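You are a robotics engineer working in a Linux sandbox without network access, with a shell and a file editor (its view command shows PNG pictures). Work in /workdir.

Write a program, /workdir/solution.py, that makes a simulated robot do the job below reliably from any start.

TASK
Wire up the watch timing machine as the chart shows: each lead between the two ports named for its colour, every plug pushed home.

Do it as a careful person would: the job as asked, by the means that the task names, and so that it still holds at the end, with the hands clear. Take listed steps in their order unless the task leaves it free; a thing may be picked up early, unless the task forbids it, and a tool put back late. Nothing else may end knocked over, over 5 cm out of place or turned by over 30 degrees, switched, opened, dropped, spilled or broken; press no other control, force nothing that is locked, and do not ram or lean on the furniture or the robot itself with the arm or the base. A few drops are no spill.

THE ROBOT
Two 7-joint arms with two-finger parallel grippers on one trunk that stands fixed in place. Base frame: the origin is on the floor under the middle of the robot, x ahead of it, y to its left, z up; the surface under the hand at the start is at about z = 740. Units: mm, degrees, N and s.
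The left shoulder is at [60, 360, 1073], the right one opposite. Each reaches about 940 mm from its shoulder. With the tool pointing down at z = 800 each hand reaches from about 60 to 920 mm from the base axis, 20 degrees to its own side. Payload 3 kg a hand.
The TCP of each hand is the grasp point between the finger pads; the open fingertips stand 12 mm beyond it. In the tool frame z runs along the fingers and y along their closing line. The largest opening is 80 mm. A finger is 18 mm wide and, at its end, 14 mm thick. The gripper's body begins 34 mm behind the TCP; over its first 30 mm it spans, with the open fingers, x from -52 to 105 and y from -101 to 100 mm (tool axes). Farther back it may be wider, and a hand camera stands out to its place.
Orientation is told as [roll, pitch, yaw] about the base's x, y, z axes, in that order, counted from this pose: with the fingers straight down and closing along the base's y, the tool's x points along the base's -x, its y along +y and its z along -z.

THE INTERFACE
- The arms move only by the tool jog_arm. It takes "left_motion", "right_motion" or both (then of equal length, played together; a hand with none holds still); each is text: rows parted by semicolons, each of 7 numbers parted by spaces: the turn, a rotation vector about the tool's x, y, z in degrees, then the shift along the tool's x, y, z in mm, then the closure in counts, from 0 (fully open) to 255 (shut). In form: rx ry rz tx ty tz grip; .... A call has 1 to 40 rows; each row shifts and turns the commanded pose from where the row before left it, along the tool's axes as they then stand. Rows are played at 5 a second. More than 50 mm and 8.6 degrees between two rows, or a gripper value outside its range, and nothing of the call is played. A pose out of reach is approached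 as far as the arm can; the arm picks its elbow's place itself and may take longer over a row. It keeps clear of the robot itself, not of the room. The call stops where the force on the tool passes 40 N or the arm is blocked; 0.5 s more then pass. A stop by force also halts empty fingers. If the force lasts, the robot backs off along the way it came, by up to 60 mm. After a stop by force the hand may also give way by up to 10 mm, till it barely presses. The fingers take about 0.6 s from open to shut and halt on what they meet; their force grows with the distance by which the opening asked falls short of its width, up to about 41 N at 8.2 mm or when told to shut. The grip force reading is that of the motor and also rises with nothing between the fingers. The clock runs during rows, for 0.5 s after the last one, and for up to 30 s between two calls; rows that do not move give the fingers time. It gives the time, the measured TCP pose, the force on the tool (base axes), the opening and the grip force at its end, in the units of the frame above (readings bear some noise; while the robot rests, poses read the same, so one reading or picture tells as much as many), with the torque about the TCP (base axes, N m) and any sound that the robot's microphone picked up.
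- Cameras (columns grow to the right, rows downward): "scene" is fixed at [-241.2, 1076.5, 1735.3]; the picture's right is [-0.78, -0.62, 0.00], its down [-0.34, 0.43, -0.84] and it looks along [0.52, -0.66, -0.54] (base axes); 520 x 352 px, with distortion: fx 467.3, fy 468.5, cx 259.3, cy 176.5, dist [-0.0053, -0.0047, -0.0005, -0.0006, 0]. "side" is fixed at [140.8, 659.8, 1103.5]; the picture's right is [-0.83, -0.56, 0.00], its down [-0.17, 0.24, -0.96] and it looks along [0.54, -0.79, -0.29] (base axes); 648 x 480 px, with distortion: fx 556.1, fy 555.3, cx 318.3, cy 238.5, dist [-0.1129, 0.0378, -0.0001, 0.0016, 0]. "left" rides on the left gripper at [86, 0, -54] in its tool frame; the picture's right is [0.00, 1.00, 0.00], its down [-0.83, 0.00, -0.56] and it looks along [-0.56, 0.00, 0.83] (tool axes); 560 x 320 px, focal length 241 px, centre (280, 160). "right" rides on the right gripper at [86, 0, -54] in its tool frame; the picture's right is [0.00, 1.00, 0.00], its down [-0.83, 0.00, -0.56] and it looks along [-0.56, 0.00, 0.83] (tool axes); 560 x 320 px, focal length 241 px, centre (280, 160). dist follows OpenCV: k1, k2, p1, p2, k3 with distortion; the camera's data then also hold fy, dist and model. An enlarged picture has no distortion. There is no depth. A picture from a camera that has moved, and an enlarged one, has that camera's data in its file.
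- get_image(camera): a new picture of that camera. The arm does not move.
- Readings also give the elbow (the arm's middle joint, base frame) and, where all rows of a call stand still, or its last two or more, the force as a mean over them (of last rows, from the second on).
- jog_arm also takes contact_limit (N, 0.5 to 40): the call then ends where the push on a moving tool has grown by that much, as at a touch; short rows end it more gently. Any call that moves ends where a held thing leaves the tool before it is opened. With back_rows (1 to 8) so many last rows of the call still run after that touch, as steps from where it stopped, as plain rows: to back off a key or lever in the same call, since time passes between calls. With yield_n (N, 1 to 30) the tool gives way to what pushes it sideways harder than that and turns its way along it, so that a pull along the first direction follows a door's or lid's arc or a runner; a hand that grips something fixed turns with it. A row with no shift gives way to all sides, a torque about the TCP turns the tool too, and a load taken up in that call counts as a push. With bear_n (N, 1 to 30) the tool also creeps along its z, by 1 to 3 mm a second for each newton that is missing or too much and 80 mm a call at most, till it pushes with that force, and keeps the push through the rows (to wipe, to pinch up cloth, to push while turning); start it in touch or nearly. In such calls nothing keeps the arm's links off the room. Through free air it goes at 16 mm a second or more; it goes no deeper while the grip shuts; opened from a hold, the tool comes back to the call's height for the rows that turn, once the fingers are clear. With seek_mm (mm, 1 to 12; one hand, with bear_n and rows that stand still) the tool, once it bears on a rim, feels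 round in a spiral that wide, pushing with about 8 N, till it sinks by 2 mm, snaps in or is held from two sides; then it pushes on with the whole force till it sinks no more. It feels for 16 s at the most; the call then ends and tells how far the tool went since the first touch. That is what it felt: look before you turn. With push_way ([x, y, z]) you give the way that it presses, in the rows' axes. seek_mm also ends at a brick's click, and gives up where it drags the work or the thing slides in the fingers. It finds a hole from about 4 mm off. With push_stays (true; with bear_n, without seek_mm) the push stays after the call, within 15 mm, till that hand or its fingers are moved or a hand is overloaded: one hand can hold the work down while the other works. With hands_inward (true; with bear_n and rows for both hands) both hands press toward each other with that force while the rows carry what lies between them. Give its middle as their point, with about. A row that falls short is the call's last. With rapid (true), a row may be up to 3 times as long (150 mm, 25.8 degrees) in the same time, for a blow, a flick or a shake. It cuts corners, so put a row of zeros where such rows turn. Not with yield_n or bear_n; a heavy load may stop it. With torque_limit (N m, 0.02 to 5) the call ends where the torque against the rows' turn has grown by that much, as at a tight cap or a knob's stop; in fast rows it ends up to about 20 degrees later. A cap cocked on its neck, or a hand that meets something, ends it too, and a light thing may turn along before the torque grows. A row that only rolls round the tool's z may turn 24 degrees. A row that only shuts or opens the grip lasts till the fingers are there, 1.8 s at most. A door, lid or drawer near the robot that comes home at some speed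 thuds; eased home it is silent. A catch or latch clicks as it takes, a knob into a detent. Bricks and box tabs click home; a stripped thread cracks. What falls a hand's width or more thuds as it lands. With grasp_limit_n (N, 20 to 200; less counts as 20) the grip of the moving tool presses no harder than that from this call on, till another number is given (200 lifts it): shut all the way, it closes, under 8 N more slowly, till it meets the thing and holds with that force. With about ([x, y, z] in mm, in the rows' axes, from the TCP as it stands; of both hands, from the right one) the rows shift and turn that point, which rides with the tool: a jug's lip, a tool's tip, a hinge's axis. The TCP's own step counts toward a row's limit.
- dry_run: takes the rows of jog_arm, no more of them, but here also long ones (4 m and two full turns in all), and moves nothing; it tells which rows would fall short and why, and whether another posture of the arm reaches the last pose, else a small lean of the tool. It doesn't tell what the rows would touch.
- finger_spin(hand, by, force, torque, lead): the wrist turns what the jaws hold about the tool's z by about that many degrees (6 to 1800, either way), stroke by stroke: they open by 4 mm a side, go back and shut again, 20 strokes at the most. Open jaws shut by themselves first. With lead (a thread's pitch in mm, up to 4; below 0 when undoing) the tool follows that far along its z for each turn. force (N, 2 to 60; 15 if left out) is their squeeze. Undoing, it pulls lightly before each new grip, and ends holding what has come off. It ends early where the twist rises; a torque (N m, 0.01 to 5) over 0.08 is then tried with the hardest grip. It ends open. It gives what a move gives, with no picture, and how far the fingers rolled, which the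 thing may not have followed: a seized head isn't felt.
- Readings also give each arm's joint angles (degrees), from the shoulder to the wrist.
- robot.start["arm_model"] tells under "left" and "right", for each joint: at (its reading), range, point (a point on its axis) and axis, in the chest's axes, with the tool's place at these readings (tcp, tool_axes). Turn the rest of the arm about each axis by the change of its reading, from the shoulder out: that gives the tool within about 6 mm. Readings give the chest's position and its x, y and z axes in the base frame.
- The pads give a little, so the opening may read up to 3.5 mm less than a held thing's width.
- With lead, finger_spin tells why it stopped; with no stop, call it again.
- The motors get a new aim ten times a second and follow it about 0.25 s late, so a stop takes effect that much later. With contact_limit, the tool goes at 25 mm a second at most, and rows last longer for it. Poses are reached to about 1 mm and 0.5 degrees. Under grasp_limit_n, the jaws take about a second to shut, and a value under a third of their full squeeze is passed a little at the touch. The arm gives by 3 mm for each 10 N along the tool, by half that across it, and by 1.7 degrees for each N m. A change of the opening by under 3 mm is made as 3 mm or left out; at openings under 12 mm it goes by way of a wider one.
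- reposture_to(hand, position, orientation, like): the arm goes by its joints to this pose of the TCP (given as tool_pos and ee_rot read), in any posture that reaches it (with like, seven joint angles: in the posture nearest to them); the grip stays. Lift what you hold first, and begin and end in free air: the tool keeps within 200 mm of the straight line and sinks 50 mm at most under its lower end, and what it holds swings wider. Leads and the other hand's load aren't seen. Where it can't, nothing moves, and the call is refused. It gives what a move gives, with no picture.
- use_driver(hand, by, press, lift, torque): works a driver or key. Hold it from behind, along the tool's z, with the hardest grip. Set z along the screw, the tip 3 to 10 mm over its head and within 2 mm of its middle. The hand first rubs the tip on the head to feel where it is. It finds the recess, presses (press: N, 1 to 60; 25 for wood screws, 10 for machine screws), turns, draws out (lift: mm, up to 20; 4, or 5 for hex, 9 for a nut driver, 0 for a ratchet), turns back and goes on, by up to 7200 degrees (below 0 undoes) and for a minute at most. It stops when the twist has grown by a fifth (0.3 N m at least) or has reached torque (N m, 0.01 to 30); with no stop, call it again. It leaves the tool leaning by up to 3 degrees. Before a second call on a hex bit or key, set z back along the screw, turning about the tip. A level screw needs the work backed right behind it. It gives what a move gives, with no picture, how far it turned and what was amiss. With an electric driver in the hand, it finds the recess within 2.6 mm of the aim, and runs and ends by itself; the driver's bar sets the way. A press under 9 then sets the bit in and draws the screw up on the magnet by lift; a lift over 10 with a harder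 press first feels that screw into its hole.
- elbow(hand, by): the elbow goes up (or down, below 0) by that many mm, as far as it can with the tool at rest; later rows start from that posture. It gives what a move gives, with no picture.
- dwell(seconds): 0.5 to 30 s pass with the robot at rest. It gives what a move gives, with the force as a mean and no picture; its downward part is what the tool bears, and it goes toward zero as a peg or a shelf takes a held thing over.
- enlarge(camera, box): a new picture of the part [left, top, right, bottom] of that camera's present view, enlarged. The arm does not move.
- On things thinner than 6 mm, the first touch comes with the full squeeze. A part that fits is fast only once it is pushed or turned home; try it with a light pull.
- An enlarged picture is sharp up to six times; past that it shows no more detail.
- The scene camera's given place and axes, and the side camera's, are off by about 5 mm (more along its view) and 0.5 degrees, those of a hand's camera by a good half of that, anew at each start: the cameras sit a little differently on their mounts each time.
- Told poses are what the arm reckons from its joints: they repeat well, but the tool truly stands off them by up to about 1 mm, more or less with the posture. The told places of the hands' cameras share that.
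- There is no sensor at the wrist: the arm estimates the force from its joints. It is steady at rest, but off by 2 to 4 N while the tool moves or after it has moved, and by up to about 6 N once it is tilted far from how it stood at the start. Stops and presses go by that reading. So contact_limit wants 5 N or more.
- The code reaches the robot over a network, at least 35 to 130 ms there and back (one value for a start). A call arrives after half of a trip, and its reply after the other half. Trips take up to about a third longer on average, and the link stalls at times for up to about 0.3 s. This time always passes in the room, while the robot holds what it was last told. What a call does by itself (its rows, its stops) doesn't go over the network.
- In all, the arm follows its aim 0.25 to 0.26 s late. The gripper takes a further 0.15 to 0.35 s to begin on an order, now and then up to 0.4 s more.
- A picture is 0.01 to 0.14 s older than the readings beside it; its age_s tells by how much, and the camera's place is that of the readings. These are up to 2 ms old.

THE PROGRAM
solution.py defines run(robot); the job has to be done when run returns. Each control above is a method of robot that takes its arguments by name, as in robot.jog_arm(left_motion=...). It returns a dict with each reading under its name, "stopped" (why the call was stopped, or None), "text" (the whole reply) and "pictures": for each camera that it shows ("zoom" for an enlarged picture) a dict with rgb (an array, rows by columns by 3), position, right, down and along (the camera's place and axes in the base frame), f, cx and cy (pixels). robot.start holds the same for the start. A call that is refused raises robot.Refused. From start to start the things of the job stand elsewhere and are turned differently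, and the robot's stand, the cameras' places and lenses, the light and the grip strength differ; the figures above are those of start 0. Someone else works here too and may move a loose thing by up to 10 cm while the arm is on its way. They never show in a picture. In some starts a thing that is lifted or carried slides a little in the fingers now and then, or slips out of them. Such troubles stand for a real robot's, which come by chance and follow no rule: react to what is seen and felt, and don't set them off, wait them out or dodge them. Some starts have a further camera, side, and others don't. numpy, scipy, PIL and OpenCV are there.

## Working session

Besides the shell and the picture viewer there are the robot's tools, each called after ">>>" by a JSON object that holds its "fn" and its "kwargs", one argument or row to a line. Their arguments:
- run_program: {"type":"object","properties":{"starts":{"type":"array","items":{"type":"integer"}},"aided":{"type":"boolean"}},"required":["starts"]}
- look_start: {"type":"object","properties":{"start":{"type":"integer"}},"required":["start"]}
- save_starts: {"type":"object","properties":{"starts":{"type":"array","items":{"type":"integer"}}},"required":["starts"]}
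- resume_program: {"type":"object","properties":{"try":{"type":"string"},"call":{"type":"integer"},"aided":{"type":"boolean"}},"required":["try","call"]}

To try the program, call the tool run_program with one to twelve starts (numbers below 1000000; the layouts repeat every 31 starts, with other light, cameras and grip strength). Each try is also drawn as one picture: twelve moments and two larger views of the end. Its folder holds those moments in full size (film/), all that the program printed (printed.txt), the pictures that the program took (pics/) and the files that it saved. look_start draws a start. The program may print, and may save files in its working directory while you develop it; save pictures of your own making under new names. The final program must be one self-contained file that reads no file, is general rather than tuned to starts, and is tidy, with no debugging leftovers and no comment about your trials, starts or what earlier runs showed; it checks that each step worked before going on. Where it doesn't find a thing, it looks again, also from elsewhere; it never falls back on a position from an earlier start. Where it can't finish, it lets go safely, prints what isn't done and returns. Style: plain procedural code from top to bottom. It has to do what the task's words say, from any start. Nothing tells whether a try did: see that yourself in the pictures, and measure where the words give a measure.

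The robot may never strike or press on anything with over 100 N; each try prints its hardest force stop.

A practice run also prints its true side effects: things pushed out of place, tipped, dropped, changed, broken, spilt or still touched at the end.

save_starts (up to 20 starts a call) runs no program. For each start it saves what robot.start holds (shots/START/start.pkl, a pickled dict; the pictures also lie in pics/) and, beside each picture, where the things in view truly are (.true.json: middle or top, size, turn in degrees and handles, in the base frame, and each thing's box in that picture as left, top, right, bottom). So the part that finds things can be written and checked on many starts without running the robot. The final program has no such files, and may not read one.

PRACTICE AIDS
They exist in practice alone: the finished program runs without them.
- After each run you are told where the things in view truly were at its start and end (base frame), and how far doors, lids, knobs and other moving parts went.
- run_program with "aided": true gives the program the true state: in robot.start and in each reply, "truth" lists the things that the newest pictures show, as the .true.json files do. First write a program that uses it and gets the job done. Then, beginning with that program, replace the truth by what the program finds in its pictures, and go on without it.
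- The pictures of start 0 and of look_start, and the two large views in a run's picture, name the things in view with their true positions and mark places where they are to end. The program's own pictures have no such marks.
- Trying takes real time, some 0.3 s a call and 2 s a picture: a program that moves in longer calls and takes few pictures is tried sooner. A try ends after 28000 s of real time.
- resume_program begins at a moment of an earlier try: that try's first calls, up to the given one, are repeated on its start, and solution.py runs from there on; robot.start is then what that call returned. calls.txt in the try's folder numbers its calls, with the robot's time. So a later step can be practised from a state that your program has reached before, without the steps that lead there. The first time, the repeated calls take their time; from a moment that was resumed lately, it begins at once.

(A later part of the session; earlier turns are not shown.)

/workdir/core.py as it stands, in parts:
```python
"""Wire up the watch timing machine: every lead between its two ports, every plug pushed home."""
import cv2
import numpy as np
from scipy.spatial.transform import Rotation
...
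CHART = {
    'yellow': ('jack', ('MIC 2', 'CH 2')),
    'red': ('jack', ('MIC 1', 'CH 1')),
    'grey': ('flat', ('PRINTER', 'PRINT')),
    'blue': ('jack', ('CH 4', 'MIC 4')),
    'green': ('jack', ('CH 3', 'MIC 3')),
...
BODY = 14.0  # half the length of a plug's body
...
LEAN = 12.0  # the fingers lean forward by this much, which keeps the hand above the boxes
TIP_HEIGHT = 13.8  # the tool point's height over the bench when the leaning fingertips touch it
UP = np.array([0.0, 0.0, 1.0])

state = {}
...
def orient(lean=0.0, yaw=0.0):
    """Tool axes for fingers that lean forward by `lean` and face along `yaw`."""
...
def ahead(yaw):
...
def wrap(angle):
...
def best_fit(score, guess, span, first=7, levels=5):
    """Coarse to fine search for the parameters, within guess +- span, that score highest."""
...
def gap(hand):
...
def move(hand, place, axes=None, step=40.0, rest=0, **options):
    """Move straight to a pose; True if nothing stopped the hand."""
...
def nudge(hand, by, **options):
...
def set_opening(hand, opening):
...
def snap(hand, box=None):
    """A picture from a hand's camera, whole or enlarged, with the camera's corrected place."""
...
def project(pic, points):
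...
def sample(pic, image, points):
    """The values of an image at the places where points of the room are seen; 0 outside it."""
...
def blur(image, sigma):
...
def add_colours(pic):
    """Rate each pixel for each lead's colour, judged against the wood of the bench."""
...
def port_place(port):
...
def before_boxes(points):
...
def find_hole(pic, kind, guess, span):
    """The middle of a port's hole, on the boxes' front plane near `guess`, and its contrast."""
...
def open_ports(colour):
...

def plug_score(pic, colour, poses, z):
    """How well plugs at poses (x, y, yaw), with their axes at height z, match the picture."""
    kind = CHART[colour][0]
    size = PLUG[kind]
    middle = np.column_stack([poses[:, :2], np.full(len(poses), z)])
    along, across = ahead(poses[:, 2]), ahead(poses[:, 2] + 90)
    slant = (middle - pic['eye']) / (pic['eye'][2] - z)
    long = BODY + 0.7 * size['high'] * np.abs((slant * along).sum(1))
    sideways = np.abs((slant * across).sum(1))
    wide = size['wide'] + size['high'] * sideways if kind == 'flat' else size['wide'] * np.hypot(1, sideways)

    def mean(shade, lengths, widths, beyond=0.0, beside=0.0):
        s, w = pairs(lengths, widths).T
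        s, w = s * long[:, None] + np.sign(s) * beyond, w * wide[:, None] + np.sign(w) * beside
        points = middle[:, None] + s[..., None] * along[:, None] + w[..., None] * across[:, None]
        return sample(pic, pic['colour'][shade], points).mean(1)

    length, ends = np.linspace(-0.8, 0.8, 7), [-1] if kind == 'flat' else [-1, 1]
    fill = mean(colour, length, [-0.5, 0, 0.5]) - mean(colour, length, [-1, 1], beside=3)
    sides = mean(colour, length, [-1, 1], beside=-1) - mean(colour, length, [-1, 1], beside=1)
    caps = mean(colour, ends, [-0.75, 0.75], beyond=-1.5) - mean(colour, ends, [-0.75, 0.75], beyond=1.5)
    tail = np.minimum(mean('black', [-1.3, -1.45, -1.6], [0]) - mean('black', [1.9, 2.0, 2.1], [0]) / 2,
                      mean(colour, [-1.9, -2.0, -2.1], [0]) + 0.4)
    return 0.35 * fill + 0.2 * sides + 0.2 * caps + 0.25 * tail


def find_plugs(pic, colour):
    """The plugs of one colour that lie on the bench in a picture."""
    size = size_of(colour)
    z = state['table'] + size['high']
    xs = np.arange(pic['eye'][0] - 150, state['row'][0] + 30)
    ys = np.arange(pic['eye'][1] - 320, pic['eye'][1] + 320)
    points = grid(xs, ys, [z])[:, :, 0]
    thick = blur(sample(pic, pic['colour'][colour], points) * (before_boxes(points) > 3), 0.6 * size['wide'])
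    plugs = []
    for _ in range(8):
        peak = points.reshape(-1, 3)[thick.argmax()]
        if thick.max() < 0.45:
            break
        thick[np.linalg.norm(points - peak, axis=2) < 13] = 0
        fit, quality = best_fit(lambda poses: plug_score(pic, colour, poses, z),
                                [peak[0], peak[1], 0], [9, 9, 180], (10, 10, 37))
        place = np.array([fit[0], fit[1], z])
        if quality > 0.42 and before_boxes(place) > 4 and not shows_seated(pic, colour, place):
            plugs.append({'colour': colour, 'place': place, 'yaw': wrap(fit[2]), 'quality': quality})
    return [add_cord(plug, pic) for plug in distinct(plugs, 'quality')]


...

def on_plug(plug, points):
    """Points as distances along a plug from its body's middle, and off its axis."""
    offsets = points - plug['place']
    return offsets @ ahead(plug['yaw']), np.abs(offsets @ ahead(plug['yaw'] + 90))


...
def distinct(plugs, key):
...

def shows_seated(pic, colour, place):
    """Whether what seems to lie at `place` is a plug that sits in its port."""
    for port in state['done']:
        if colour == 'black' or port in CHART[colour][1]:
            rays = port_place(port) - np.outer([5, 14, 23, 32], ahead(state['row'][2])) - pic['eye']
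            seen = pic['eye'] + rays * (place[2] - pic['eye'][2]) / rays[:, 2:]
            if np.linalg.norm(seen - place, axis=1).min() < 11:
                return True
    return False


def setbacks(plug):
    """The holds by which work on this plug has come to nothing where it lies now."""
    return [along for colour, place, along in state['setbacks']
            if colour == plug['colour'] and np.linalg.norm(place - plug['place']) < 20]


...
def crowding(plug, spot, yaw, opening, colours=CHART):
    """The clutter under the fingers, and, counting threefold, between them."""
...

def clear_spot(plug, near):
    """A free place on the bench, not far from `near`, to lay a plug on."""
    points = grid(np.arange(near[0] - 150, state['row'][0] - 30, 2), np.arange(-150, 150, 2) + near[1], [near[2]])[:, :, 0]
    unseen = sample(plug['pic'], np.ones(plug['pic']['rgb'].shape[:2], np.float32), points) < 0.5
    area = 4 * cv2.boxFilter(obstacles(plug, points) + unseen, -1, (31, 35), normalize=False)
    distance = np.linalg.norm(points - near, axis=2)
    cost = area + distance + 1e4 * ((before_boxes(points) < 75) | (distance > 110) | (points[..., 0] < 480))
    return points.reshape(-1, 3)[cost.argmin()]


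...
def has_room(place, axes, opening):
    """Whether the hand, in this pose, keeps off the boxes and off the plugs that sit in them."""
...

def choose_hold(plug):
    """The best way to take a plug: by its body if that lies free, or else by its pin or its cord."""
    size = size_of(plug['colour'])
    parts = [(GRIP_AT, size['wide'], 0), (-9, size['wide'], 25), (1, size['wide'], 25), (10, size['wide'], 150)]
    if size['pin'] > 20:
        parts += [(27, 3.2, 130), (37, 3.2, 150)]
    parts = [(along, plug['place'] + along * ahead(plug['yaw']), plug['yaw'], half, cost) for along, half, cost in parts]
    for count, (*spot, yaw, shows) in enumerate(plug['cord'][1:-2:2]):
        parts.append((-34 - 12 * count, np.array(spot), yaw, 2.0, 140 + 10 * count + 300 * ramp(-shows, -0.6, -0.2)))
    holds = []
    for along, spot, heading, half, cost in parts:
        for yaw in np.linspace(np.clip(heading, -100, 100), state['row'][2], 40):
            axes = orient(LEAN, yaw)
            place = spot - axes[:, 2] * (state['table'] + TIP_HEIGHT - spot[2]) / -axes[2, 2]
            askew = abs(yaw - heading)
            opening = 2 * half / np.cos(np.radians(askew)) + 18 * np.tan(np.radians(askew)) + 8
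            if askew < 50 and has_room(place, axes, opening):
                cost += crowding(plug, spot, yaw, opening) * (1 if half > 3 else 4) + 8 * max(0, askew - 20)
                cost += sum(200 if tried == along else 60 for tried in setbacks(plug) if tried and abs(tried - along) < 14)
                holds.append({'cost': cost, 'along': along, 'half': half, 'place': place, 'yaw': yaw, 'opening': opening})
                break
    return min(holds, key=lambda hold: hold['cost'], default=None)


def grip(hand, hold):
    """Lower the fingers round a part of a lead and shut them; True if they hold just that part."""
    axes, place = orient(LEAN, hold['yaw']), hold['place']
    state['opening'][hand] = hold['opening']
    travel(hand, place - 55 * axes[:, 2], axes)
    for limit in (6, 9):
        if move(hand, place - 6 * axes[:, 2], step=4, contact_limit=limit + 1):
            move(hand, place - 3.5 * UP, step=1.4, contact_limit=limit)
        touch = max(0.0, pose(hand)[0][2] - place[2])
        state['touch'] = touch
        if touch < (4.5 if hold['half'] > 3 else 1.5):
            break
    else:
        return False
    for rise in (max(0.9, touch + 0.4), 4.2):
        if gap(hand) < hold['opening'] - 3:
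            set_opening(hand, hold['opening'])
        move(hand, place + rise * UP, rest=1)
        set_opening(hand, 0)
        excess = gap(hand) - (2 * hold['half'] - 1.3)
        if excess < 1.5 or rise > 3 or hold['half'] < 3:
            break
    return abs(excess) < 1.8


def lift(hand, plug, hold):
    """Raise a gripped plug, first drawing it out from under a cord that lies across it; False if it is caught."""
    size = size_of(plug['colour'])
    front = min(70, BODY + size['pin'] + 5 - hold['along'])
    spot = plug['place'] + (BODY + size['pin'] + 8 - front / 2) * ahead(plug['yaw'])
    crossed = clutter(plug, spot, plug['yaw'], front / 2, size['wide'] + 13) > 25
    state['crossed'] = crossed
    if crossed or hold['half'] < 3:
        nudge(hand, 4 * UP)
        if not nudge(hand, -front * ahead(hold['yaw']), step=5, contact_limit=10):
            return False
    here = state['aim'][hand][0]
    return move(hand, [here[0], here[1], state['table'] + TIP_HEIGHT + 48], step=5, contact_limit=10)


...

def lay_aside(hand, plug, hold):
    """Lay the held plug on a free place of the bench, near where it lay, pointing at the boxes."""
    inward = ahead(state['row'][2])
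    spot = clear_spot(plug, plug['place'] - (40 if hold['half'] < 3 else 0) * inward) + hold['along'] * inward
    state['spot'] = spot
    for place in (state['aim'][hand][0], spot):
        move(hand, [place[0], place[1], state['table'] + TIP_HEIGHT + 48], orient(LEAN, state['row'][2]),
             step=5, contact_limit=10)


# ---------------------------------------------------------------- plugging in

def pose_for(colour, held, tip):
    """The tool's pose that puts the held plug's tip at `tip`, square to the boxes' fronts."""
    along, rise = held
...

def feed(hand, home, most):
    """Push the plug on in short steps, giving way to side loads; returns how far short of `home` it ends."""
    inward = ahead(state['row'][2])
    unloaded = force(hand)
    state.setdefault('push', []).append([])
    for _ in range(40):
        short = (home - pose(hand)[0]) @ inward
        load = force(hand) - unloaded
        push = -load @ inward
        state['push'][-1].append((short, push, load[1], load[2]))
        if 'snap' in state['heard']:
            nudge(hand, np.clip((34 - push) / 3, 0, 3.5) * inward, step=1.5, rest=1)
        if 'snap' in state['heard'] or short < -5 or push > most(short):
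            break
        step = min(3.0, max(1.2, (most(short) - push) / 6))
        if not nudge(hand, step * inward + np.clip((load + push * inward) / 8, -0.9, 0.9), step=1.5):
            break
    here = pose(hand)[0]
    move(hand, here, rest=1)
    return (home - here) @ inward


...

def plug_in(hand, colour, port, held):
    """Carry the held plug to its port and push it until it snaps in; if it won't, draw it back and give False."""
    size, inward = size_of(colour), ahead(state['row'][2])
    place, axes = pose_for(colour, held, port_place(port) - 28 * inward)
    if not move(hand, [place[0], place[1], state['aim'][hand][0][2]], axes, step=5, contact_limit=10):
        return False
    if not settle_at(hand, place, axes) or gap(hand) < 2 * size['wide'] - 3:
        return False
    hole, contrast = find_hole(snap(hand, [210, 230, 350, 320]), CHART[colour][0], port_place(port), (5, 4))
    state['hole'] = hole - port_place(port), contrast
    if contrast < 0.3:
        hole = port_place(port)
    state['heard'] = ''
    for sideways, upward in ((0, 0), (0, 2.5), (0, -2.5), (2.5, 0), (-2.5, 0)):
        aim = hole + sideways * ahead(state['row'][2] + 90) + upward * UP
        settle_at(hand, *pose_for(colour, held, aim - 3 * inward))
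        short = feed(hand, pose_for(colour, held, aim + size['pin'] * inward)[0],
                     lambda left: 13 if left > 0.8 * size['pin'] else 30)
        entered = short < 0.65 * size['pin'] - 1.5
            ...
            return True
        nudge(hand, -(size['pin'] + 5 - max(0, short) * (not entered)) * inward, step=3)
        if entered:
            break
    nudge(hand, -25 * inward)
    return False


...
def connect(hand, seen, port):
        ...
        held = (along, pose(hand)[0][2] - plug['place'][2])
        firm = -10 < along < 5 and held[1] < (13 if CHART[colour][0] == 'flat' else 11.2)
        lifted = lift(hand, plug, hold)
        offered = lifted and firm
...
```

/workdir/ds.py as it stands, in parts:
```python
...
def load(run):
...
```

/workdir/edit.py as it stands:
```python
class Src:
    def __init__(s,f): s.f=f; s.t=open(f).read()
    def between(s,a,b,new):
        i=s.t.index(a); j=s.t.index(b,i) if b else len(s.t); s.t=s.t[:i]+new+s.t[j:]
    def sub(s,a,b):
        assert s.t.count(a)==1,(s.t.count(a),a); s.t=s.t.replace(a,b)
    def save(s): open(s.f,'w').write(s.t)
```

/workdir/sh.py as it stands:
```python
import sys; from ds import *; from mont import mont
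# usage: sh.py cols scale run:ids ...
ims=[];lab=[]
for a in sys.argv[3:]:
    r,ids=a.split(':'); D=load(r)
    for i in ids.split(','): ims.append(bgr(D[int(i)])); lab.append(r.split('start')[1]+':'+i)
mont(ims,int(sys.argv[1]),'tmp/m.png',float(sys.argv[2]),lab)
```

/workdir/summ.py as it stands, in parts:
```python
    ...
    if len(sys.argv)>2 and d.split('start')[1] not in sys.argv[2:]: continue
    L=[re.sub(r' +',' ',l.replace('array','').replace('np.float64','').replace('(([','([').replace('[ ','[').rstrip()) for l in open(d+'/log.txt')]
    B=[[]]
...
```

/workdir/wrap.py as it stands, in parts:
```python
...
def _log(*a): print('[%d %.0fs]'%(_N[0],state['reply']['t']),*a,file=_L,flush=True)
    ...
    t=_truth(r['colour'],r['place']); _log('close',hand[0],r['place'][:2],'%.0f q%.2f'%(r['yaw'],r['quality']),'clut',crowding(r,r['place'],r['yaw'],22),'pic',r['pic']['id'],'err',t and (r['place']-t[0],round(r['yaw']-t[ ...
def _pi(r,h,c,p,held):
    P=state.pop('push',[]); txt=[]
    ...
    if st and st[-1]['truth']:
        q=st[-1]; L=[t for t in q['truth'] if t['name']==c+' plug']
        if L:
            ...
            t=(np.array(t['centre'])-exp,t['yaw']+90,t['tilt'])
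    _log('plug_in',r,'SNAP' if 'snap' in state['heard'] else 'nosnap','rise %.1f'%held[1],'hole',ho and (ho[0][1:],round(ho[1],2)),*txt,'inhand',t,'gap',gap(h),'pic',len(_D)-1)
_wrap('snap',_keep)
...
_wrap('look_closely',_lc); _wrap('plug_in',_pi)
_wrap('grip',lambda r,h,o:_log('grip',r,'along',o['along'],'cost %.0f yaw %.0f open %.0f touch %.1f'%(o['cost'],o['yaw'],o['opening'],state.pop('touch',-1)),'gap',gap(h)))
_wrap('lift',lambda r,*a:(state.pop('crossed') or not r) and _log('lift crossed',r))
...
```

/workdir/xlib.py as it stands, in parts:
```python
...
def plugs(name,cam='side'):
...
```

View /workdir/tmp/m.png

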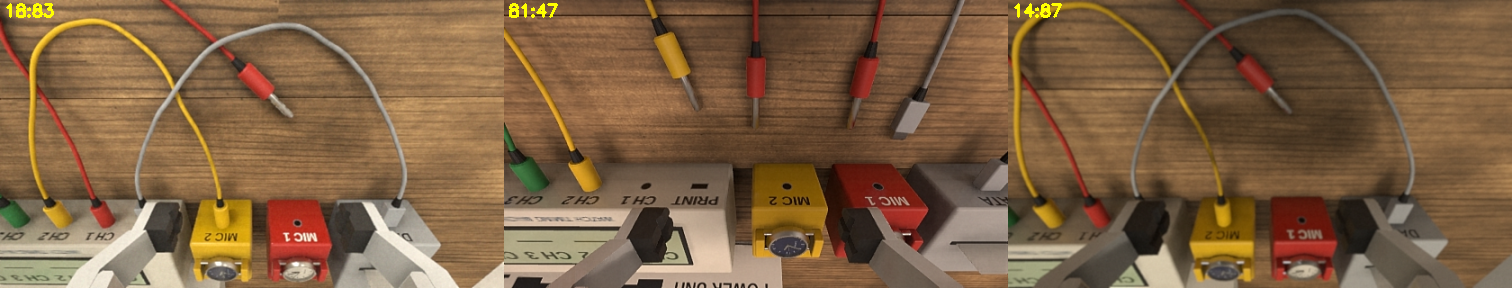

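```bash
cd /workdir && cp core.py core_v4.py && cat > e3.py <<'EOF'
from edit import Src
s=Src('core.py')
s.between("        fit, quality = best_fit(lambda poses: plug_score(pic, colour, poses, z),","def on_plug(",'''        fit, _ = best_fit(score, [peak[0], peak[1], 0], [9, 9, 180], (10, 10, 37), 2)
        ways = []
        for turn in (0, 180):
            (x, y, yaw), quality = best_fit(score, fit + [0, 0, turn], [4, 4, 10], 5, 4)
            ways.append(add_cord({'colour': colour, 'place': np.array([x, y, z]), 'yaw': wrap(yaw),
                                  'quality': quality}, pic))
        plug = max(ways, key=lambda way: way['quality'] + 0.4 * way['cord'][:4, 4].mean())
        if plug['quality'] > 0.42 and before_boxes(plug['place']) > 4 and not shows_seated(pic, plug):
            plugs.append(plug)
    return distinct(plugs, 'quality')


def add_cord(plug, pic):
    """Follow a plug's cord back through a picture: a point (x, y, z, yaw, how well it shows) for each 6 mm."""
    point, yaw = plug['place'] - (BODY + 8) * ahead(plug['yaw']), plug['yaw']
    turns, cord = np.arange(-60.0, 61.0, 2.0), []
    for _ in range(17):
        point[2] = max(point[2] - 1, state['table'] + 2)
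        rays = point - ahead(yaw + turns)[:, None] * np.arange(3, 16)[:, None]
        shows = (sample(pic, pic['colour'][plug['colour']], rays) * (before_boxes(rays) > 1)).mean(1)
        best = (shows - np.abs(turns) / 200).argmax()
        yaw += turns[best]
        point = point - 6 * ahead(yaw)
        cord.append([*point, wrap(yaw), shows[best]])
    plug.update(pic=pic, cord=np.array(cord))
    return plug


''')
s.sub("    plugs = []\n    for _ in range(8):","    score, plugs = partial(plug_score, pic, colour, z), []\n    for _ in range(8):")
s.sub("def plug_score(pic, colour, poses, z):","def plug_score(pic, colour, z, poses):")
s.sub("import cv2\n","from functools import partial\n\nimport cv2\n")
s.between("def shows_seated(","def setbacks(",'''def shows_seated(pic, plug):
    """Whether what seems to be a plug on the bench is one that sits in its port."""
    for port in state['done']:
        if plug['colour'] == 'black' or port in CHART[plug['colour']][1]:
            rays = port_place(port) - np.outer([5, 14, 23, 32], ahead(state['row'][2])) - pic['eye']
            seen = pic['eye'] + rays * (plug['place'][2] - pic['eye'][2]) / rays[:, 2:]
            if np.linalg.norm(seen - plug['place'], axis=1).min() < 11:
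                return True
    return False


''')
s.sub("def clear_spot(plug, near):","def clear_spot(plug, near, least):")
s.sub('"""A free place on the bench, not far from `near`, to lay a plug on."""','"""A free place to lay a plug on, not far from `near` and `least` or more before the boxes."""')
s.sub("cost = area + distance + 1e4 * ((before_boxes(points) < 75) | (distance > 110) | (points[..., 0] < 480))",
      "cost = area + distance + 1e4 * ((before_boxes(points) < least) | (distance > 120) | (points[..., 0] < 480))")
s.between("    holds = []\n","def grip(",'''    holds = []
    for along, spot, heading, half, cost in parts:
        cost += sum(200 if tried == along else 60 for tried in setbacks(plug) if tried and abs(tried - along) < 14)
        for turn in (0, 180 * np.sign(heading)) if abs(heading) > 90 else (0,):
            hold = hold_at(spot, heading - turn, half)
            if hold:
                crowded = crowding(plug, spot, hold['yaw'], hold['opening']) * (1 if half > 3 else 4)
                holds.append(dict(hold, along=along, turn=turn,
                                  cost=cost + crowded + abs(turn) + 8 * max(0, hold['askew'] - 20)))
    return min(holds, key=lambda hold: hold['cost'], default=None)


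''')
s.sub("def choose_hold(plug):",'''def hold_at(spot, heading, half):
    """A hold on a part of this half width, as nearly in line with its heading as there is room for."""
    for yaw in np.linspace(np.clip(heading, -MOST_YAW, MOST_YAW), state['row'][2], 40):
        axes, askew = orient(LEAN, yaw), abs(yaw - heading)
        place = spot - axes[:, 2] * (state['table'] + TIP_HEIGHT - spot[2]) / -axes[2, 2]
        opening = 2 * half / np.cos(np.radians(askew)) + 18 * np.tan(np.radians(askew)) + 8
        if askew < 50 and has_room(place, axes, opening):
            return {'place': place, 'yaw': yaw, 'askew': askew, 'half': half, 'opening': opening}
    return None


def choose_hold(plug):''')
s.sub("TIP_HEIGHT = 13.8","MOST_YAW = 100.0  # how far a hand is turned from facing the boxes\nTIP_HEIGHT = 13.8")
s.sub("    if crossed or hold['half'] < 3:","    if (crossed or hold['half'] < 3) and not hold['turn']:")
s.between("def lay_aside(","# ---------------------------------------------------------------- plugging in",'''def lay_aside(hand, plug, hold):
    """Carry the held plug to a free place near where it lay, and turn it toward the boxes as far as can be."""
    inward = ahead(state['row'][2])
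    if hold['turn']:
        spot, yaw = clear_spot(plug, hold['place'], 130), -MOST_YAW * np.sign(hold['turn'])
    else:
        spot = clear_spot(plug, plug['place'] - (40 if hold['half'] < 3 else 0) * inward, 75) + hold['along'] * inward
        yaw = state['row'][2]
    state['spot'] = spot
    nudge(hand, (state['table'] + TIP_HEIGHT + 48 - state['aim'][hand][0][2]) * UP, step=5, contact_limit=10)
    move(hand, [spot[0], spot[1], state['aim'][hand][0][2]], orient(LEAN, yaw), step=5, contact_limit=10)


''')
s.sub("firm = -10 < along < 5 and held[1]","firm = -10 < along < 5 and not hold['turn'] and held[1]")
# in-hand check
s.sub("def feed(hand, home, most):",'''def has_slid(taken, pic, held):
    """Whether the held plug's rear end shows elsewhere in a picture than in the one from when it was taken."""
    along, rise = held
    rear = taken['tcp'] + taken['tool'] @ orient(LEAN).T @ [-BODY - along - rise * np.tan(np.radians(-LEAN)), 0, -rise]
    u, v = (int(c) for c in project(taken, rear))
    mm = taken['f'] / np.linalg.norm(rear - taken['eye'])
    wide, high, reach = int(5 * mm), int(8 * mm), int(5 * mm)
    before, after = (cv2.copyMakeBorder(blur(np.log(p['rgb'] + 12.0), 2), 200, 200, 0, 0, cv2.BORDER_REPLICATE)
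                     [:, u - wide:u + wide] for p in (taken, pic))
    v += 200
    match = cv2.matchTemplate(after[v - high - reach:v + high + reach], before[v - high:v + high], cv2.TM_CCOEFF_NORMED)
    state.setdefault('slid', []).append((round((match.argmax() - reach) / mm, 1), round(float(match.max()), 2)))
    return abs(match.argmax() - reach) > 1.0 * mm


def feed(hand, home, most):''')
s.sub("def plug_in(hand, colour, port, held):","def plug_in(hand, colour, port, held, taken):")
s.sub("    hole, contrast = find_hole(snap(hand, [210, 230, 350, 320]), CHART","    pic = snap(hand, BETWEEN_FINGERS)\n    if has_slid(taken, pic, held):\n        return False\n    hole, contrast = find_hole(pic, CHART")
s.sub("        if entered:\n            break","        if entered or has_slid(taken, snap(hand, BETWEEN_FINGERS), held):\n            break")
s.sub("        lifted = lift(hand, plug, hold)","        taken = snap(hand, BETWEEN_FINGERS)\n        lifted = lift(hand, plug, hold)")
s.sub("plug_in(hand, colour, port, held):\n            state","plug_in(hand, colour, port, held, taken):\n            state")
s.sub("UP = np.array([0.0, 0.0, 1.0])","BETWEEN_FINGERS = (210, 195, 350, 320)  # the part of a hand's picture that shows a held plug and its port\nUP = np.array([0.0, 0.0, 1.0])")
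s.save()
w=Src('wrap.py')
w.sub("def _pi(r,h,c,p,held):","def _pi(r,h,c,p,held,taken):")
w.sub("        q=st[-1]; L=","        q=st[0]; L=")
w.sub("'gap',gap(h),'pic',len(_D)-1)","'gap',gap(h),'slid',state.pop('slid',None),'pic',len(_D)-1)")
w.sub("'cost %.0f yaw %.0f open %.0f touch %.1f'%(o['cost'],o['yaw'],","'cost %.0f yaw %.0f%s open %.0f touch %.1f'%(o['cost'],o['yaw'],'R'*bool(o['turn']),")
w.save()
EOF
python3 e3.py && cat core.py wrap.py > solution.py && python3 -c "import ast;ast.parse(open('solution.py').read())"; cat ds.py; ls *.py
```

```text
import pickle, cv2, numpy as np, glob
def load(run):
    D=pickle.load(open(f'/workdir/runs/{run}/data.pkl','rb'))
    for p in D:
        p['rgb']=cv2.imdecode(p['rgb'],1)
    return D
def bgr(p): return np.ascontiguousarray(p['rgb'][...,::-1])
ba.py
col.py
core.py
core_v1.py
core_v3.py
core_v4.py
ds.py
e1.py
e2.py
e3.py
edit.py
ev_seat.py
exp.py
exp2.py
fing.py
geo.py
ih.py
lay.py
mont.py
sh.py
solution.py
summ.py
tmp_c.py
v1.py
wrap.py
xlib.py
```

```bash
cd /workdir && sed -i 's/\[-BODY - along - rise \* np.tan(np.radians(-LEAN)), 0, -rise\]/[rise * np.tan(np.radians(LEAN)) - BODY - along, 0, -rise]/' core.py && cat > ev_dir.py <<'EOF'
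import sys,importlib,numpy as np,time
from multiprocessing import Pool
from ds import load
def job(a):
    mod,run=a; C=importlib.import_module(mod); D=load(run); out=[]
    for i,p in enumerate(D):
        if p['tag'] not in('look_over','look_closely') or 'measure_row' in p['tags'] or not p['truth'] or i>135: continue
        if p['tag']=='look_over' and i%3: continue
        C.state.update(row=p['row'],table=p['table'],done=dict.fromkeys(p['done'],True)); C.add_colours(p)
        for c in ['red','green','blue','yellow','grey']:
            if not C.open_ports(c): continue
            if p['tag']=='look_closely' and (c!=p['job'].get('colour') or p['f']<300): continue
            T=[t for t in p['truth'] if t['name']==c+' plug' and t['centre'][2]<760]
            for q in C.find_plugs(p,c):
                if not T: continue
                e=[(np.linalg.norm((np.array(t['centre'])-(0 if c=='grey' else 10)*C.ahead(t['yaw']+90)-q['place'])[:2]),abs(C.wrap(t['yaw']+90-q['yaw']))) for t in T]
                d,a=min(e); out.append((run,i,p['tag'],c,d,a,q['quality']))
    return out
runs=['020_start18','020_start47','020_start14','018_start41','018_start9','018_start106','017_start6','017_start15']
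for mod in sys.argv[1:]:
    t=time.time()
    with Pool(4) as P: R=sum(P.map(job,[(mod,r) for r in runs]),[])
    for tag in('look_over','look_closely'):
        r=[x for x in R if x[2]==tag]; near=[x for x in r if x[4]<15]
        print(mod,tag,len(r),'near',len(near),'flips',sum(x[5]>90 for x in near),'med d %.2f a %.2f'%(np.median([x[4] for x in near]),np.median([x[5] for x in near])),'%.0fs'%(time.time()-t))
        if tag=='look_closely': print([(x[0],x[1],round(x[4]),round(x[5])) for x in r if x[5]>8 or x[4]>5])
EOF
nproc; python3 ev_dir.py core_v4 core
```

```text
2
core_v4 look_over 367 near 306 flips 10 med d 1.89 a 1.12 47s
core_v4 look_closely 134 near 132 flips 7 med d 1.52 a 1.31 47s
[('020_start18', 38, 1, 179), ('020_start18', 116, 0, 180), ('020_start18', 126, 11, 63), ('020_start18', 134, 11, 63), ('020_start47', 34, 8, 9), ('018_start41', 34, 1, 179), ('018_start41', 84, 88, 175), ('018_start9', 28, 1, 178), ('018_start9', 62, 1, 177), ('018_start9', 80, 111, 180), ('017_start6', 28, 2, 180), ('017_start6', 62, 1, 177)]
core look_over 359 near 306 flips 6 med d 1.91 a 1.12 60s
core look_closely 134 near 132 flips 6 med d 1.39 a 1.25 60s
[('020_start18', 38, 1, 179), ('020_start18', 126, 11, 64), ('020_start18', 134, 11, 63), ('020_start47', 34, 8, 20), ('018_start41', 34, 1, 179), ('018_start41', 84, 88, 175), ('018_start9', 28, 1, 178), ('018_start9', 62, 1, 177), ('018_start9', 80, 111, 180), ('017_start6', 28, 2, 179), ('017_start6', 62, 1, 177)]
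```

```bash
cd /workdir && python3 sh.py 4 0.65 020_start18:38,126 020_start47:34 018_start9:28; python3 - <<'EOF'
from ds import *
for r,i in (('020_start18',38),('020_start18',126),('020_start47',34),('018_start9',28)):
    p=load(r)[i]; print(r,i,p['job'].get('colour'),[(t['centre'],t['yaw'],t['tilt']) for t in p['truth'] if t['name']==p['job']['colour']+' plug'])
EOF
grep -h "pic 39\|pic 35 " runs/020_start18/log.txt runs/020_start47/log.txt | cut -c1-150
```

```text
020_start18 38 grey [([650.0, 341.0, 745.0], -80.0, 90), ([668.0, 239.0, 745.0], -80.0, 90)]
020_start18 126 red [([735.0, 227.0, 754.0], -8.0, 110), ([766.0, 24.0, 774.0], -90.0, 90)]
020_start47 34 grey [([581.0, 194.0, 745.0], -70.0, 90), ([617.0, 97.0, 745.0], -70.0, 89)]
018_start9 28 yellow [([711.0, 62.0, 747.0], -90.0, 90), ([708.0, -22.0, 747.0], -58.0, 90)]
[189 238s] close l [651.2 341.4] 11 q1.00 clut 0.0 pic 39 err (array([1.2, 0.4, 0.7]), 1, 90)
[1587 2018s] === choose red MIC 1 [744.3 224.1] 143 q0.72 of 1 / 1 pic 392
[165 212s] close l [582.9 194.2] 19 q1.00 clut 0.0 pic 35 err (array([1.9, 0.2, 0.1]), -1, 90)
```

View /workdir/tmp/m.png

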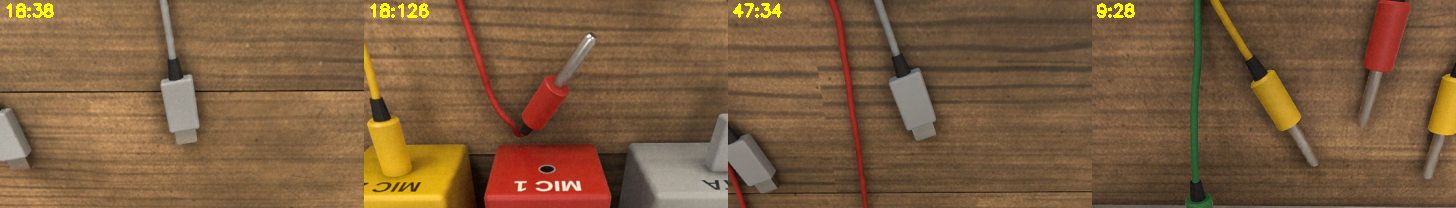

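```bash
cd /workdir && cat > fault.py <<'EOF'

_p1=plug_in; _hit=set()
def plug_in(hand,colour,port,held,taken):
    n=len(state['done'])
    if n in (4,7,10) and n not in _hit:
        _hit.add(n); rng=np.random.default_rng(int(abs(state['row'][0]*1000))+n)
        yaw=rng.choice([-1,1])*rng.uniform(40,140); p=port_place(port)+[-rng.uniform(30,70),rng.uniform(-30,30),0]; p[2]=state['table']+85
        nudge(hand,25*UP); move(hand,p,orient(0,yaw),step=10,contact_limit=12); set_opening(hand,40); set_opening(hand,0)
        nudge(hand,30*UP); move(hand,state['aim'][hand][0]-[60,0,0],orient(LEAN,0))
        _log('FAULT',p[:2],round(yaw)); return False
    return _p1(hand,colour,port,held,taken)
EOF
cat core.py wrap.py fault.py > solution.py
```

```text
(no output)
```

>>> {"fn": "run_program", "kwargs": {
  "starts": [18,81,3,39],
  "aided": true
}}

```text
start 18: the program ran to its end; ended at 1224 s after 928 calls; force stops 3, the hardest at 47 N; side effects: none; picture: runs/021_start18/film.png
truly, at the start (base frame, mm): grey lead middle [540.0, 269.0, 742.0]; grey plug middle [650.0, 341.0, 745.0], turned -80.0 degrees; grey plug middle [668.0, 239.0, 745.0], turned -80.0 degrees; red lead middle [509.0, 144.0, 742.0]; red plug middle [632.0, 178.0, 747.0], turned -93.0 degrees; red plug middle [628.0, 98.0, 747.0], turned -93.0 degrees; yellow lead middle [536.0, 9.0, 742.0]; yellow plug middle [659.0, 44.0, 747.0], turned -93.0 degrees; yellow plug middle [655.0, -36.0, 747.0], turned -93.0 degrees; green lead middle [573.0, -121.0, 742.0]; green plug middle [696.0, -87.0, 747.0], turned -93.0 degrees; green plug middle [692.0, -166.0, 747.0], turned -93.0 degrees; blue lead middle [573.0, -265.0, 743.0]; blue plug middle [690.0, -215.0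, 747.0], turned -85.0 degrees; blue plug middle [698.0, -295.0, 747.0], turned -85.0 degrees; black lead middle [516.0, -295.0, 742.0]
truly, at the end (base frame, mm): grey lead middle [649.0, 192.0, 757.0]; grey plug middle [755.0, 315.0, 774.0], turned -90.0 degrees; grey plug middle [755.0, 70.0, 774.0], turned -89.0 degrees; red lead middle [657.0, 120.0, 753.0]; red plug middle [766.0, 223.0, 774.0], turned -90.0 degrees; red plug middle [766.0, 24.0, 774.0], turned -90.0 degrees; yellow lead middle [651.0, 63.0, 756.0]; yellow plug middle [766.0, 145.0, 774.0], turned -90.0 degrees; yellow plug middle [766.0, -22.0, 774.0], turned -90.0 degrees; green lead middle [651.0, -152.0, 755.0]; green plug middle [766.0, -68.0, 774.0], turned -90.0 degrees; green plug middle [766.0, -235.0, 774.0], turned -90.0 degrees; blue lead middle [658.0, -219.0, 760.0]; blue plug middle [766.0, -114.0, 774.0], turned -90.0 degrees; blue plug middle [766.0, -313.0, 774.0], turned -90.0 degrees; black lead middle [648.0, -281.0, 756.0]
Every plug is home.

start 81: the program ran to its end; ended at 1128 s after 821 calls; force stops 0; side effects: none; picture: runs/021_start81/film.png
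truly, at the start (base frame, mm): grey lead middle [601.0, 359.0, 742.0]; grey plug middle [727.0, 399.0, 745.0], turned -96.0 degrees; grey plug middle [716.0, 296.0, 745.0], turned -96.0 degrees; red lead middle [573.0, 209.0, 742.0]; red plug middle [694.0, 248.0, 747.0], turned -90.0 degrees; red plug middle [694.0, 168.0, 747.0], turned -90.0 degrees; yellow lead middle [573.0, 39.0, 742.0]; yellow plug middle [680.0, 110.0, 747.0], turned -75.0 degrees; yellow plug middle [701.0, 33.0, 747.0], turned -75.0 degrees; green lead middle [577.0, -89.0, 743.0]; green plug middle [692.0, -37.0, 747.0], turned -84.0 degrees; green plug middle [704.0, -116.0, 747.0], turned -81.0 degrees; blue lead middle [547.0, -102.0, 742.0]; blue plug middle [670.0, -80.0, 747.0], turned -96.0 degrees; blue plug middle [665.0, -157.0, 747.0], turned -96.0 degrees; black lead middle [517.0, -309.0, 742.0]
truly, at the end (base frame, mm): grey lead middle [650.0, 242.0, 755.0]; grey plug middle [755.0, 365.0, 774.0], turned -90.0 degrees; grey plug middle [755.0, 120.0, 774.0], turned -90.0 degrees; red lead middle [655.0, 173.0, 756.0]; red plug middle [766.0, 273.0, 774.0], turned -90.0 degrees; red plug middle [766.0, 74.0, 774.0], turned -90.0 degrees; yellow lead middle [651.0, 110.0, 756.0]; yellow plug middle [766.0, 195.0, 774.0], turned -90.0 degrees; yellow plug middle [766.0, 28.0, 774.0], turned -90.0 degrees; green lead middle [651.0, -100.0, 756.0]; green plug middle [766.0, -18.0, 774.0], turned -90.0 degrees; green plug middle [766.0, -185.0, 774.0], turned -90.0 degrees; blue lead middle [655.0, -162.0, 755.0]; blue plug middle [766.0, -64.0, 774.0], turned -90.0 degrees; blue plug middle [766.0, -263.0, 774.0], turned -90.0 degrees; black lead middle [648.0, -230.0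, 756.0]
Every plug is home.

start 3: the program ran to its end; ended at 2590 s after 1770 calls; force stops 1, the hardest at 47 N; side effects: none; picture: runs/021_start3/film.png
truly, at the start (base frame, mm): grey lead middle [577.0, 380.0, 742.0]; grey plug middle [708.0, 377.0, 745.0], turned -115.0 degrees; grey plug middle [665.0, 283.0, 745.0], turned -115.0 degrees; red lead middle [529.0, 150.0, 742.0]; red plug middle [648.0, 199.0, 747.0], turned -86.0 degrees; red plug middle [653.0, 119.0, 747.0], turned -86.0 degrees; yellow lead middle [571.0, 43.0, 742.0]; yellow plug middle [698.0, 51.0, 747.0], turned -105.0 degrees; yellow plug middle [678.0, -26.0, 747.0], turned -105.0 degrees; green lead middle [576.0, -95.0, 742.0]; green plug middle [703.0, -83.0, 747.0], turned -103.0 degrees; green plug middle [685.0, -161.0, 747.0], turned -103.0 degrees; blue lead middle [570.0, -210.0, 742.0]; blue plug middle [697.0, -208.0, 747.0], turned -107.0 degrees; blue plug middle [674.0, -285.0, 747.0], turned -107.0 degrees; black lead middle [587.0, -420.0, 742.0]
truly, at the end (base frame, mm): grey lead middle [649.0, 193.0, 757.0]; grey plug middle [755.0, 315.0, 774.0], turned -90.0 degrees; grey plug middle [755.0, 70.0, 775.0], turned -90.0 degrees; red lead middle [655.0, 125.0, 755.0]; red plug middle [766.0, 223.0, 774.0], turned -90.0 degrees; red plug middle [766.0, 24.0, 774.0], turned -90.0 degrees; yellow lead middle [651.0, 58.0, 756.0]; yellow plug middle [766.0, 145.0, 774.0], turned -90.0 degrees; yellow plug middle [766.0, -22.0, 774.0], turned -90.0 degrees; green lead middle [669.0, -188.0, 754.0]; green plug middle [766.0, -68.0, 774.0], turned -90.0 degrees; green plug middle [766.0, -235.0, 774.0], turned -90.0 degrees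; blue lead middle [662.0, -193.0, 763.0]; blue plug middle [764.0, -114.0, 774.0], turned -90.0 degrees; blue plug middle [766.0, -313.0, 774.0], turned -90.0 degrees; black lead middle [692.0, -285.0, 767.0]
Every plug is home.

start 39: the program ran to its end; ended at 1059 s after 764 calls; force stops 0; side effects: none; picture: runs/021_start39/film.png
truly, at the start (base frame, mm): grey lead middle [561.0, 403.0, 742.0]; grey plug middle [684.0, 448.0, 745.0], turned -93.0 degrees; grey plug middle [679.0, 344.0, 745.0], turned -93.0 degrees; red lead middle [564.0, 160.0, 743.0]; red plug middle [688.0, 194.0, 747.0], turned -93.0 degrees; red plug middle [683.0, 115.0, 747.0], turned -93.0 degrees; yellow lead middle [563.0, 106.0, 742.0]; yellow plug middle [684.0, 146.0, 747.0], turned -90.0 degrees; yellow plug middle [684.0, 66.0, 747.0], turned -90.0 degrees; green lead middle [593.0, -31.0, 742.0]; green plug middle [714.0, 11.0, 747.0], turned -89.0 degrees; green plug middle [715.0, -69.0, 747.0], turned -89.0 degrees; blue lead middle [483.0, -74.0, 743.0]; blue plug middle [589.0, -3.0, 747.0], turned -74.0 degrees; blue plug middle [611.0, -81.0, 747.0], turned -75.0 degrees; black lead middle [596.0, -308.0, 742.0]
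truly, at the end (base frame, mm): grey lead middle [650.0, 292.0, 756.0]; grey plug middle [756.0, 415.0, 774.0], turned -90.0 degrees; grey plug middle [755.0, 170.0, 775.0], turned -90.0 degrees; red lead middle [657.0, 211.0, 758.0]; red plug middle [766.0, 323.0, 774.0], turned -90.0 degrees; red plug middle [766.0, 124.0, 774.0], turned -90.0 degrees; yellow lead middle [656.0, 180.0, 754.0]; yellow plug middle [766.0, 245.0, 774.0], turned -90.0 degrees; yellow plug middle [766.0, 78.0, 774.0], turned -90.0 degrees; green lead middle [651.0, -50.0, 755.0]; green plug middle [766.0, 32.0, 774.0], turned -90.0 degrees; green plug middle [766.0, -135.0, 774.0], turned -90.0 degrees; blue lead middle [655.0, -110.0, 756.0]; blue plug middle [766.0, -14.0, 774.0], turned -90.0 degrees; blue plug middle [766.0, -213.0, 774.0], turned -90.0 degrees; black lead middle [648.0, -180.0, 755.0]
Every plug is home.
```

```bash
cd /workdir && cat > brief.py <<'EOF'
import sys,re
run=sys.argv[1]; a=int(sys.argv[2]) if len(sys.argv)>2 else 0; b=int(sys.argv[3]) if len(sys.argv)>3 else 1e9
out=[]
for l in open(f'runs/{run}/log.txt'):
    m=re.match(r'\[(\d+) \d+s\] (.*)',l)
    if not m: out.append(l); continue
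    n,l=int(m.group(1)),m.group(2)
    if not a<=n<=b: continue
    l=re.sub(r' +',' ',l.replace('array','').replace('[ ','[')); l=re.sub(r'(?<=\d)\.\d*(?=[ \]])','',l) if l.startswith(('===','lay','FAULT')) else l
    if l.startswith('==='): out.append('\n@%d'%n+re.sub(r'=== choose| q.*','',l)); continue
    if l.startswith('close'): l=re.sub(r'close (.) \[.*?\] (-?\d+) (q\S+) clut.*pic (\d+).*',r'\1 \2 \3 #\4',l)
    l=re.sub(r'grip (.)\w+ along (\S+) cost \d+ yaw (\S+) open \d+ touch (\S+) gap (\S+)',r'g\1 \2 y\3 t\4 \5',l)
    l=re.sub(r'STOP (\w+):\d+ (.*)',lambda m:'!'+m.group(1)+('40' if 'passed' in m.group(2) else 'LOST' if 'left' in m.group(2) else ''),l)
    l=re.sub(r'plug_in \w+ | rise \S+| hole (None|\(.*?\), [\d.-]+\))|n\d+ | y-?\d+ z-?\d+|inhand None|lift crossed True|np.float64',lambda m:'x' if 'crossed' in m.group(0) else '',l)
    l=re.sub(r'inhand \(\(\[.*?\]\), \S+, (\d+)\)',r'tilt\1',l).replace('pic ','#')
    l=re.sub(r'^lay .*','lay',l)
    if l.startswith('seat'):
        s=eval(re.search(r'\[.*\]',l).group(0))
        if -3.5<s[0]<0 and s[1]>.8: continue
        if s[2]>.35: l='empty'
    out.append(' '+l)
print(''.join(out))
EOF
python3 brief.py 021_start3 300 | cut -c1-250; cat runs/021_*/log.txt | grep -o "slid \[.*\]" | grep -o "([^,]*, [0-9.-]*)" | sed 's/np.float64//;s/[()]//g' | awk -F, '{a=$1<0?-$1:$1; h[int(a*5)/5]++; if($2<0.7) lo++} END{for(k in h) printf "%s:%s ",k,h[k]; print "low",lo}'
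```

```text
 gT -3.5 y8 t0.0 12.5 SNAP (s-0.4 max10) tilt90 gap 12.5 slid [((0.2), 0.7)] #61
@338 yellow MIC 2 [693 55] -12 l -12 q1.00 #66 gT -3.5 y-12 t0.0 12.5 FAULT [716 123] -54 lay empty
@379 yellow MIC 2 [746 108] 0 l -8 q0.99 #74 gT -3.5 y-4 t0.1 12.5 x nosnap (s26.9 max15) (s20.0 max32) (s27.0 max13) (s26.8 max15) (s27.2 max13) tilt82 gap 12.5 slid [((0.3), 0.79), ((0.0), 0.85), ((-0.2), 0.9), ((-0.2), 0.86), ((-0.2), 0.82), ((-0.
@474 yellow MIC 2 [695 31] -2 l -2 q0.99 #86 gT -3.5 y-2 t0.0 12.5 SNAP (s-1.1 max13) tilt90 gap 12.5 slid [((0.2), 0.89)] #88
@519 green MIC 3 [678 -161] 3 r 1 q0.95 #93 gT 1 y1 t2.8 12.5 SNAP (s-2.3 max20) tilt90 gap 12.5 slid [((0.2), 0.89)] #95
@565 black 12 V [708 -366] 0 r 1 q0.92 #100 gT -3.5 y1 t0.0 10.6 SNAP (s-0.5 max17)  gap 10.6 slid [((0.3), 0.45)] #102
@603 black POWER UNIT [709 -469 ] -49 r -49 q0.83 #107 gT -3.5 y-23 t0.0 10.6 HEARD thud FAULT [706 -423] -76 lay empty
@635 black POWER UNIT [716 -428] -51 r -51 q0.85 #113 gT -3.5 y-17 t0.0 10.3 SNAP  gap 10.3 slid [((1.1), 0.7)] #115 lay empty
@666 black POWER UNIT [700 -434] -40 r -38 q0.87 #120 gT -9 y-31 t0.0 10.6 SNAP  gap 10.3 slid [((1.0), 0.61)] #122 lay empty
@695 black POWER UNIT [694 -438] -41 r -39 q0.86 #127 gT -3.5 y-33 t0.0 10.6 SNAP  gap 10.6 slid [((4.3), 0.43)] #129 lay empty
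@734 green CH 3 [697 -81] 16 r 16 q0.97 #136 gT -9 y16 t0.0 12.5 SNAP (s-0.5 max13) tilt90 gap 12.5 slid [((0.7), 0.63)] #138
@787 grey PRINTER [710 377] -23 l -25 q1.00 #145 gT -3.5 y-24 t0.0 16.0 SNAP (s-0.7 max14) tilt90 gap 16.0 slid [((0.0), 0.89)] #147
@833 red CH 1 [658 98] -41 l -41 q0.89 #154 gT 27 y-41 t0.1 4.9 lay
@864 red CH 1 [671 71] -31 l -28 q1.00 #161 gT -3.5 y-28 t0.1 12.5 SNAP tilt91 gap 12.5 slid [((1.4), 0.63)] #163 lay empty
@904 red CH 1 [673 69] -14 l -15 q0.98 #170 gT -9 y-15 t0.1 12.5 SNAP (s-1.9 max21) tilt90 gap 12.5 slid [((0.6), 0.57)] #172
@964 grey PRINT [666 281] -23 l -22 q1.00 #179 gT -3.5 y-22 t0.0 16.0 FAULT [714 85] -47 lay empty
@1003 grey PRINT [723 84] -34 l -41 q1.00 #187 gT -3.5 y-15 t0.3 16.3 SNAP (s-0.1 max23) tilt80 gap 16.3 slid [((0.3), 0.67)] #189
@1069 black POWER UNIT [710 -435] -51 r -52 q0.85 #204 gT -34 y-33 t0.0 2.3 lay
@1098 black POWER UNIT [689 -447] -43 r -41 q0.85 #209 gT -34 y-41 t0.0 3.8 lay
@1125 black POWER UNIT [663 -462] -49 r -48 q0.88 #214 gT -3.5 y-48 t0.0 10.6 SNAP  gap 10.6 slid [((4.1), 0.53)] #216 lay empty
@1160 black POWER UNIT [668 -466] -45 r -42 q0.89 #221 gT -9 y-42 t0.0 10.6 SNAP  gap 10.3 slid [((2.2), 0.64)] #223 lay empty
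@1194 black POWER UNIT [671 -471 ] -46 r -42 q0.89 #228 gT -34 y-42 t0.0 2.3 lay
@1228 black POWER UNIT [647 -489] -46 r -48 q0.84 #235 gT -3.5 y-48 t0.0 10.6 SNAP  gap 10.6 slid [((4.9), 0.43)] #237 lay empty
@1268 black POWER UNIT [658 -490] -48 r -48 q0.87 #244 gT -9 y-48 t0.0 10.6 SNAP  gap 10.6 slid [((3.3), 0.56)] #246 lay !put_down empty
@1308 black POWER UNIT [662 -495] -39 r -39 q0.90 #253 gT -34 y-39 t0.0 2.3 lay
@1340 black POWER UNIT [640 -504] -43 r -43 q0.89 #260 gT -9 y-43 t0.0 10.3 SNAP  gap 10.6 slid [((2.6), 0.52)] #262 lay empty
@1377 black POWER UNIT [643 -506] -36 r -36 q0.89 #269 gT -34 y-36 t0.0 2.3 lay
@1403 black POWER UNIT [663 -154] 139 r 142 q0.83 #274 !grip gF -82 y51 t2.8 14.4
@1425 black POWER UNIT [663 -154] 141 r 143 q0.81 #278 !grip gF -58 y11R t3.5 11.8
@1446 black POWER UNIT [658 -147] 141 r 141 q0.76 #282 gT -70 y44 t0.0 2.3 x !lay_aside lay !travel40
@1475 black POWER UNIT [633 -117] 130 r 129 q0.83 #287 gT -3.5 y100 t0.0 10.6 x !plug_in SNAP  gap 10.6 slid None #288 lay empty
@1507 black POWER UNIT [621 -60] 44 r 44 q0.88 #293 gT -3.5 y44 t0.0 10.6 SNAP  gap 10.6 slid [((4.9), 0.34)] #295 !lay_aside lay !put_down empty
@1572 black POWER UNIT [643 -145] -45 r -34 q0.62 #310 gT 1 y-34 t4.3 11.4 x !lay_aside lay !put_down
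@1613 black POWER UNIT [670 -117] -24 r -27 q0.85 #319 gT -3.5 y-27 t3.1 11.4 !lift lift crossed False
@1639 black POWER UNIT [667 -108] -28 r -22 q0.98 #324 gT 1 y-22 t3.2 10.6 x lay !put_down
@1664 black POWER UNIT [651 -48] -15 r -3 q0.99 #329 gT -3.5 y-3 t0.0 11.0 SNAP  gap 11.0 slid [((-3.6), 0.74)] #331 lay empty
@1698 black POWER UNIT [650 -46 ] 4 r -7 q0.99 #336 gT -9 y-7 t0.0 10.6 SNAP (s-1.9 max18)  gap 10.6 slid [((0.9), 0.39)] #338 END done 12 real 3170
3.2:1 4:1 0.4:7 0.6:6 0.8:1 3.6:1 4.2:1 1.4:3 1.6:2 2.2:1 0:11 1:2 4.8:2 0.2:30 2.6:1 low 23
```

```bash
cd /workdir && tail -14 runs/021_start3/log.txt | cut -c1-70 | tr '\n' ';'; python3 sh.py 3 0.9 021_start3:269,274,287,293,319,336,342,343,344
```

```text
[1731 2547s] seat POWER UNIT [-1.5, 1.0, 0.06] pic 339;[1735 2551s] seat POWER UNIT [-1.44, 1.0, 0.06] pic 340;[1739 2555s] seat MIC 4 [-1.88, 1.0, -0.03] pic 341;[1743 2559s] seat MIC 3 [-1.75, 1.0, -0.01] pic 342;[1747 2563s] seat 12 V [-0.69, 0.98, 0.1] pic 343;[1749 2565s] seat CH 4 [-0.12, 1.0, 0.04] pic 344;[1751 2566s] seat CH 3 [-1.31, 0.99, 0.05] pic 345;[1753 2568s] seat CH 2 [-0.94, 1.0, 0.03] pic 346;[1758 2577s] seat CH 1 [-1.38, 1.0, 0.04] pic 347;[1761 2580s] seat PRINT [-1.0, 0.96, 0.02] pic 348;[1763 2582s] seat MIC 2 [-0.69, 1.0, -0.02] pic 349;[1767 2586s] seat MIC 1 [-0.88, 1.0, -0.01] pic 350;[1769 2587s] seat PRINTER [-0.06, 1.0, 0.04] pic 351;[1770 2590s] END done 12 real 3170;
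```

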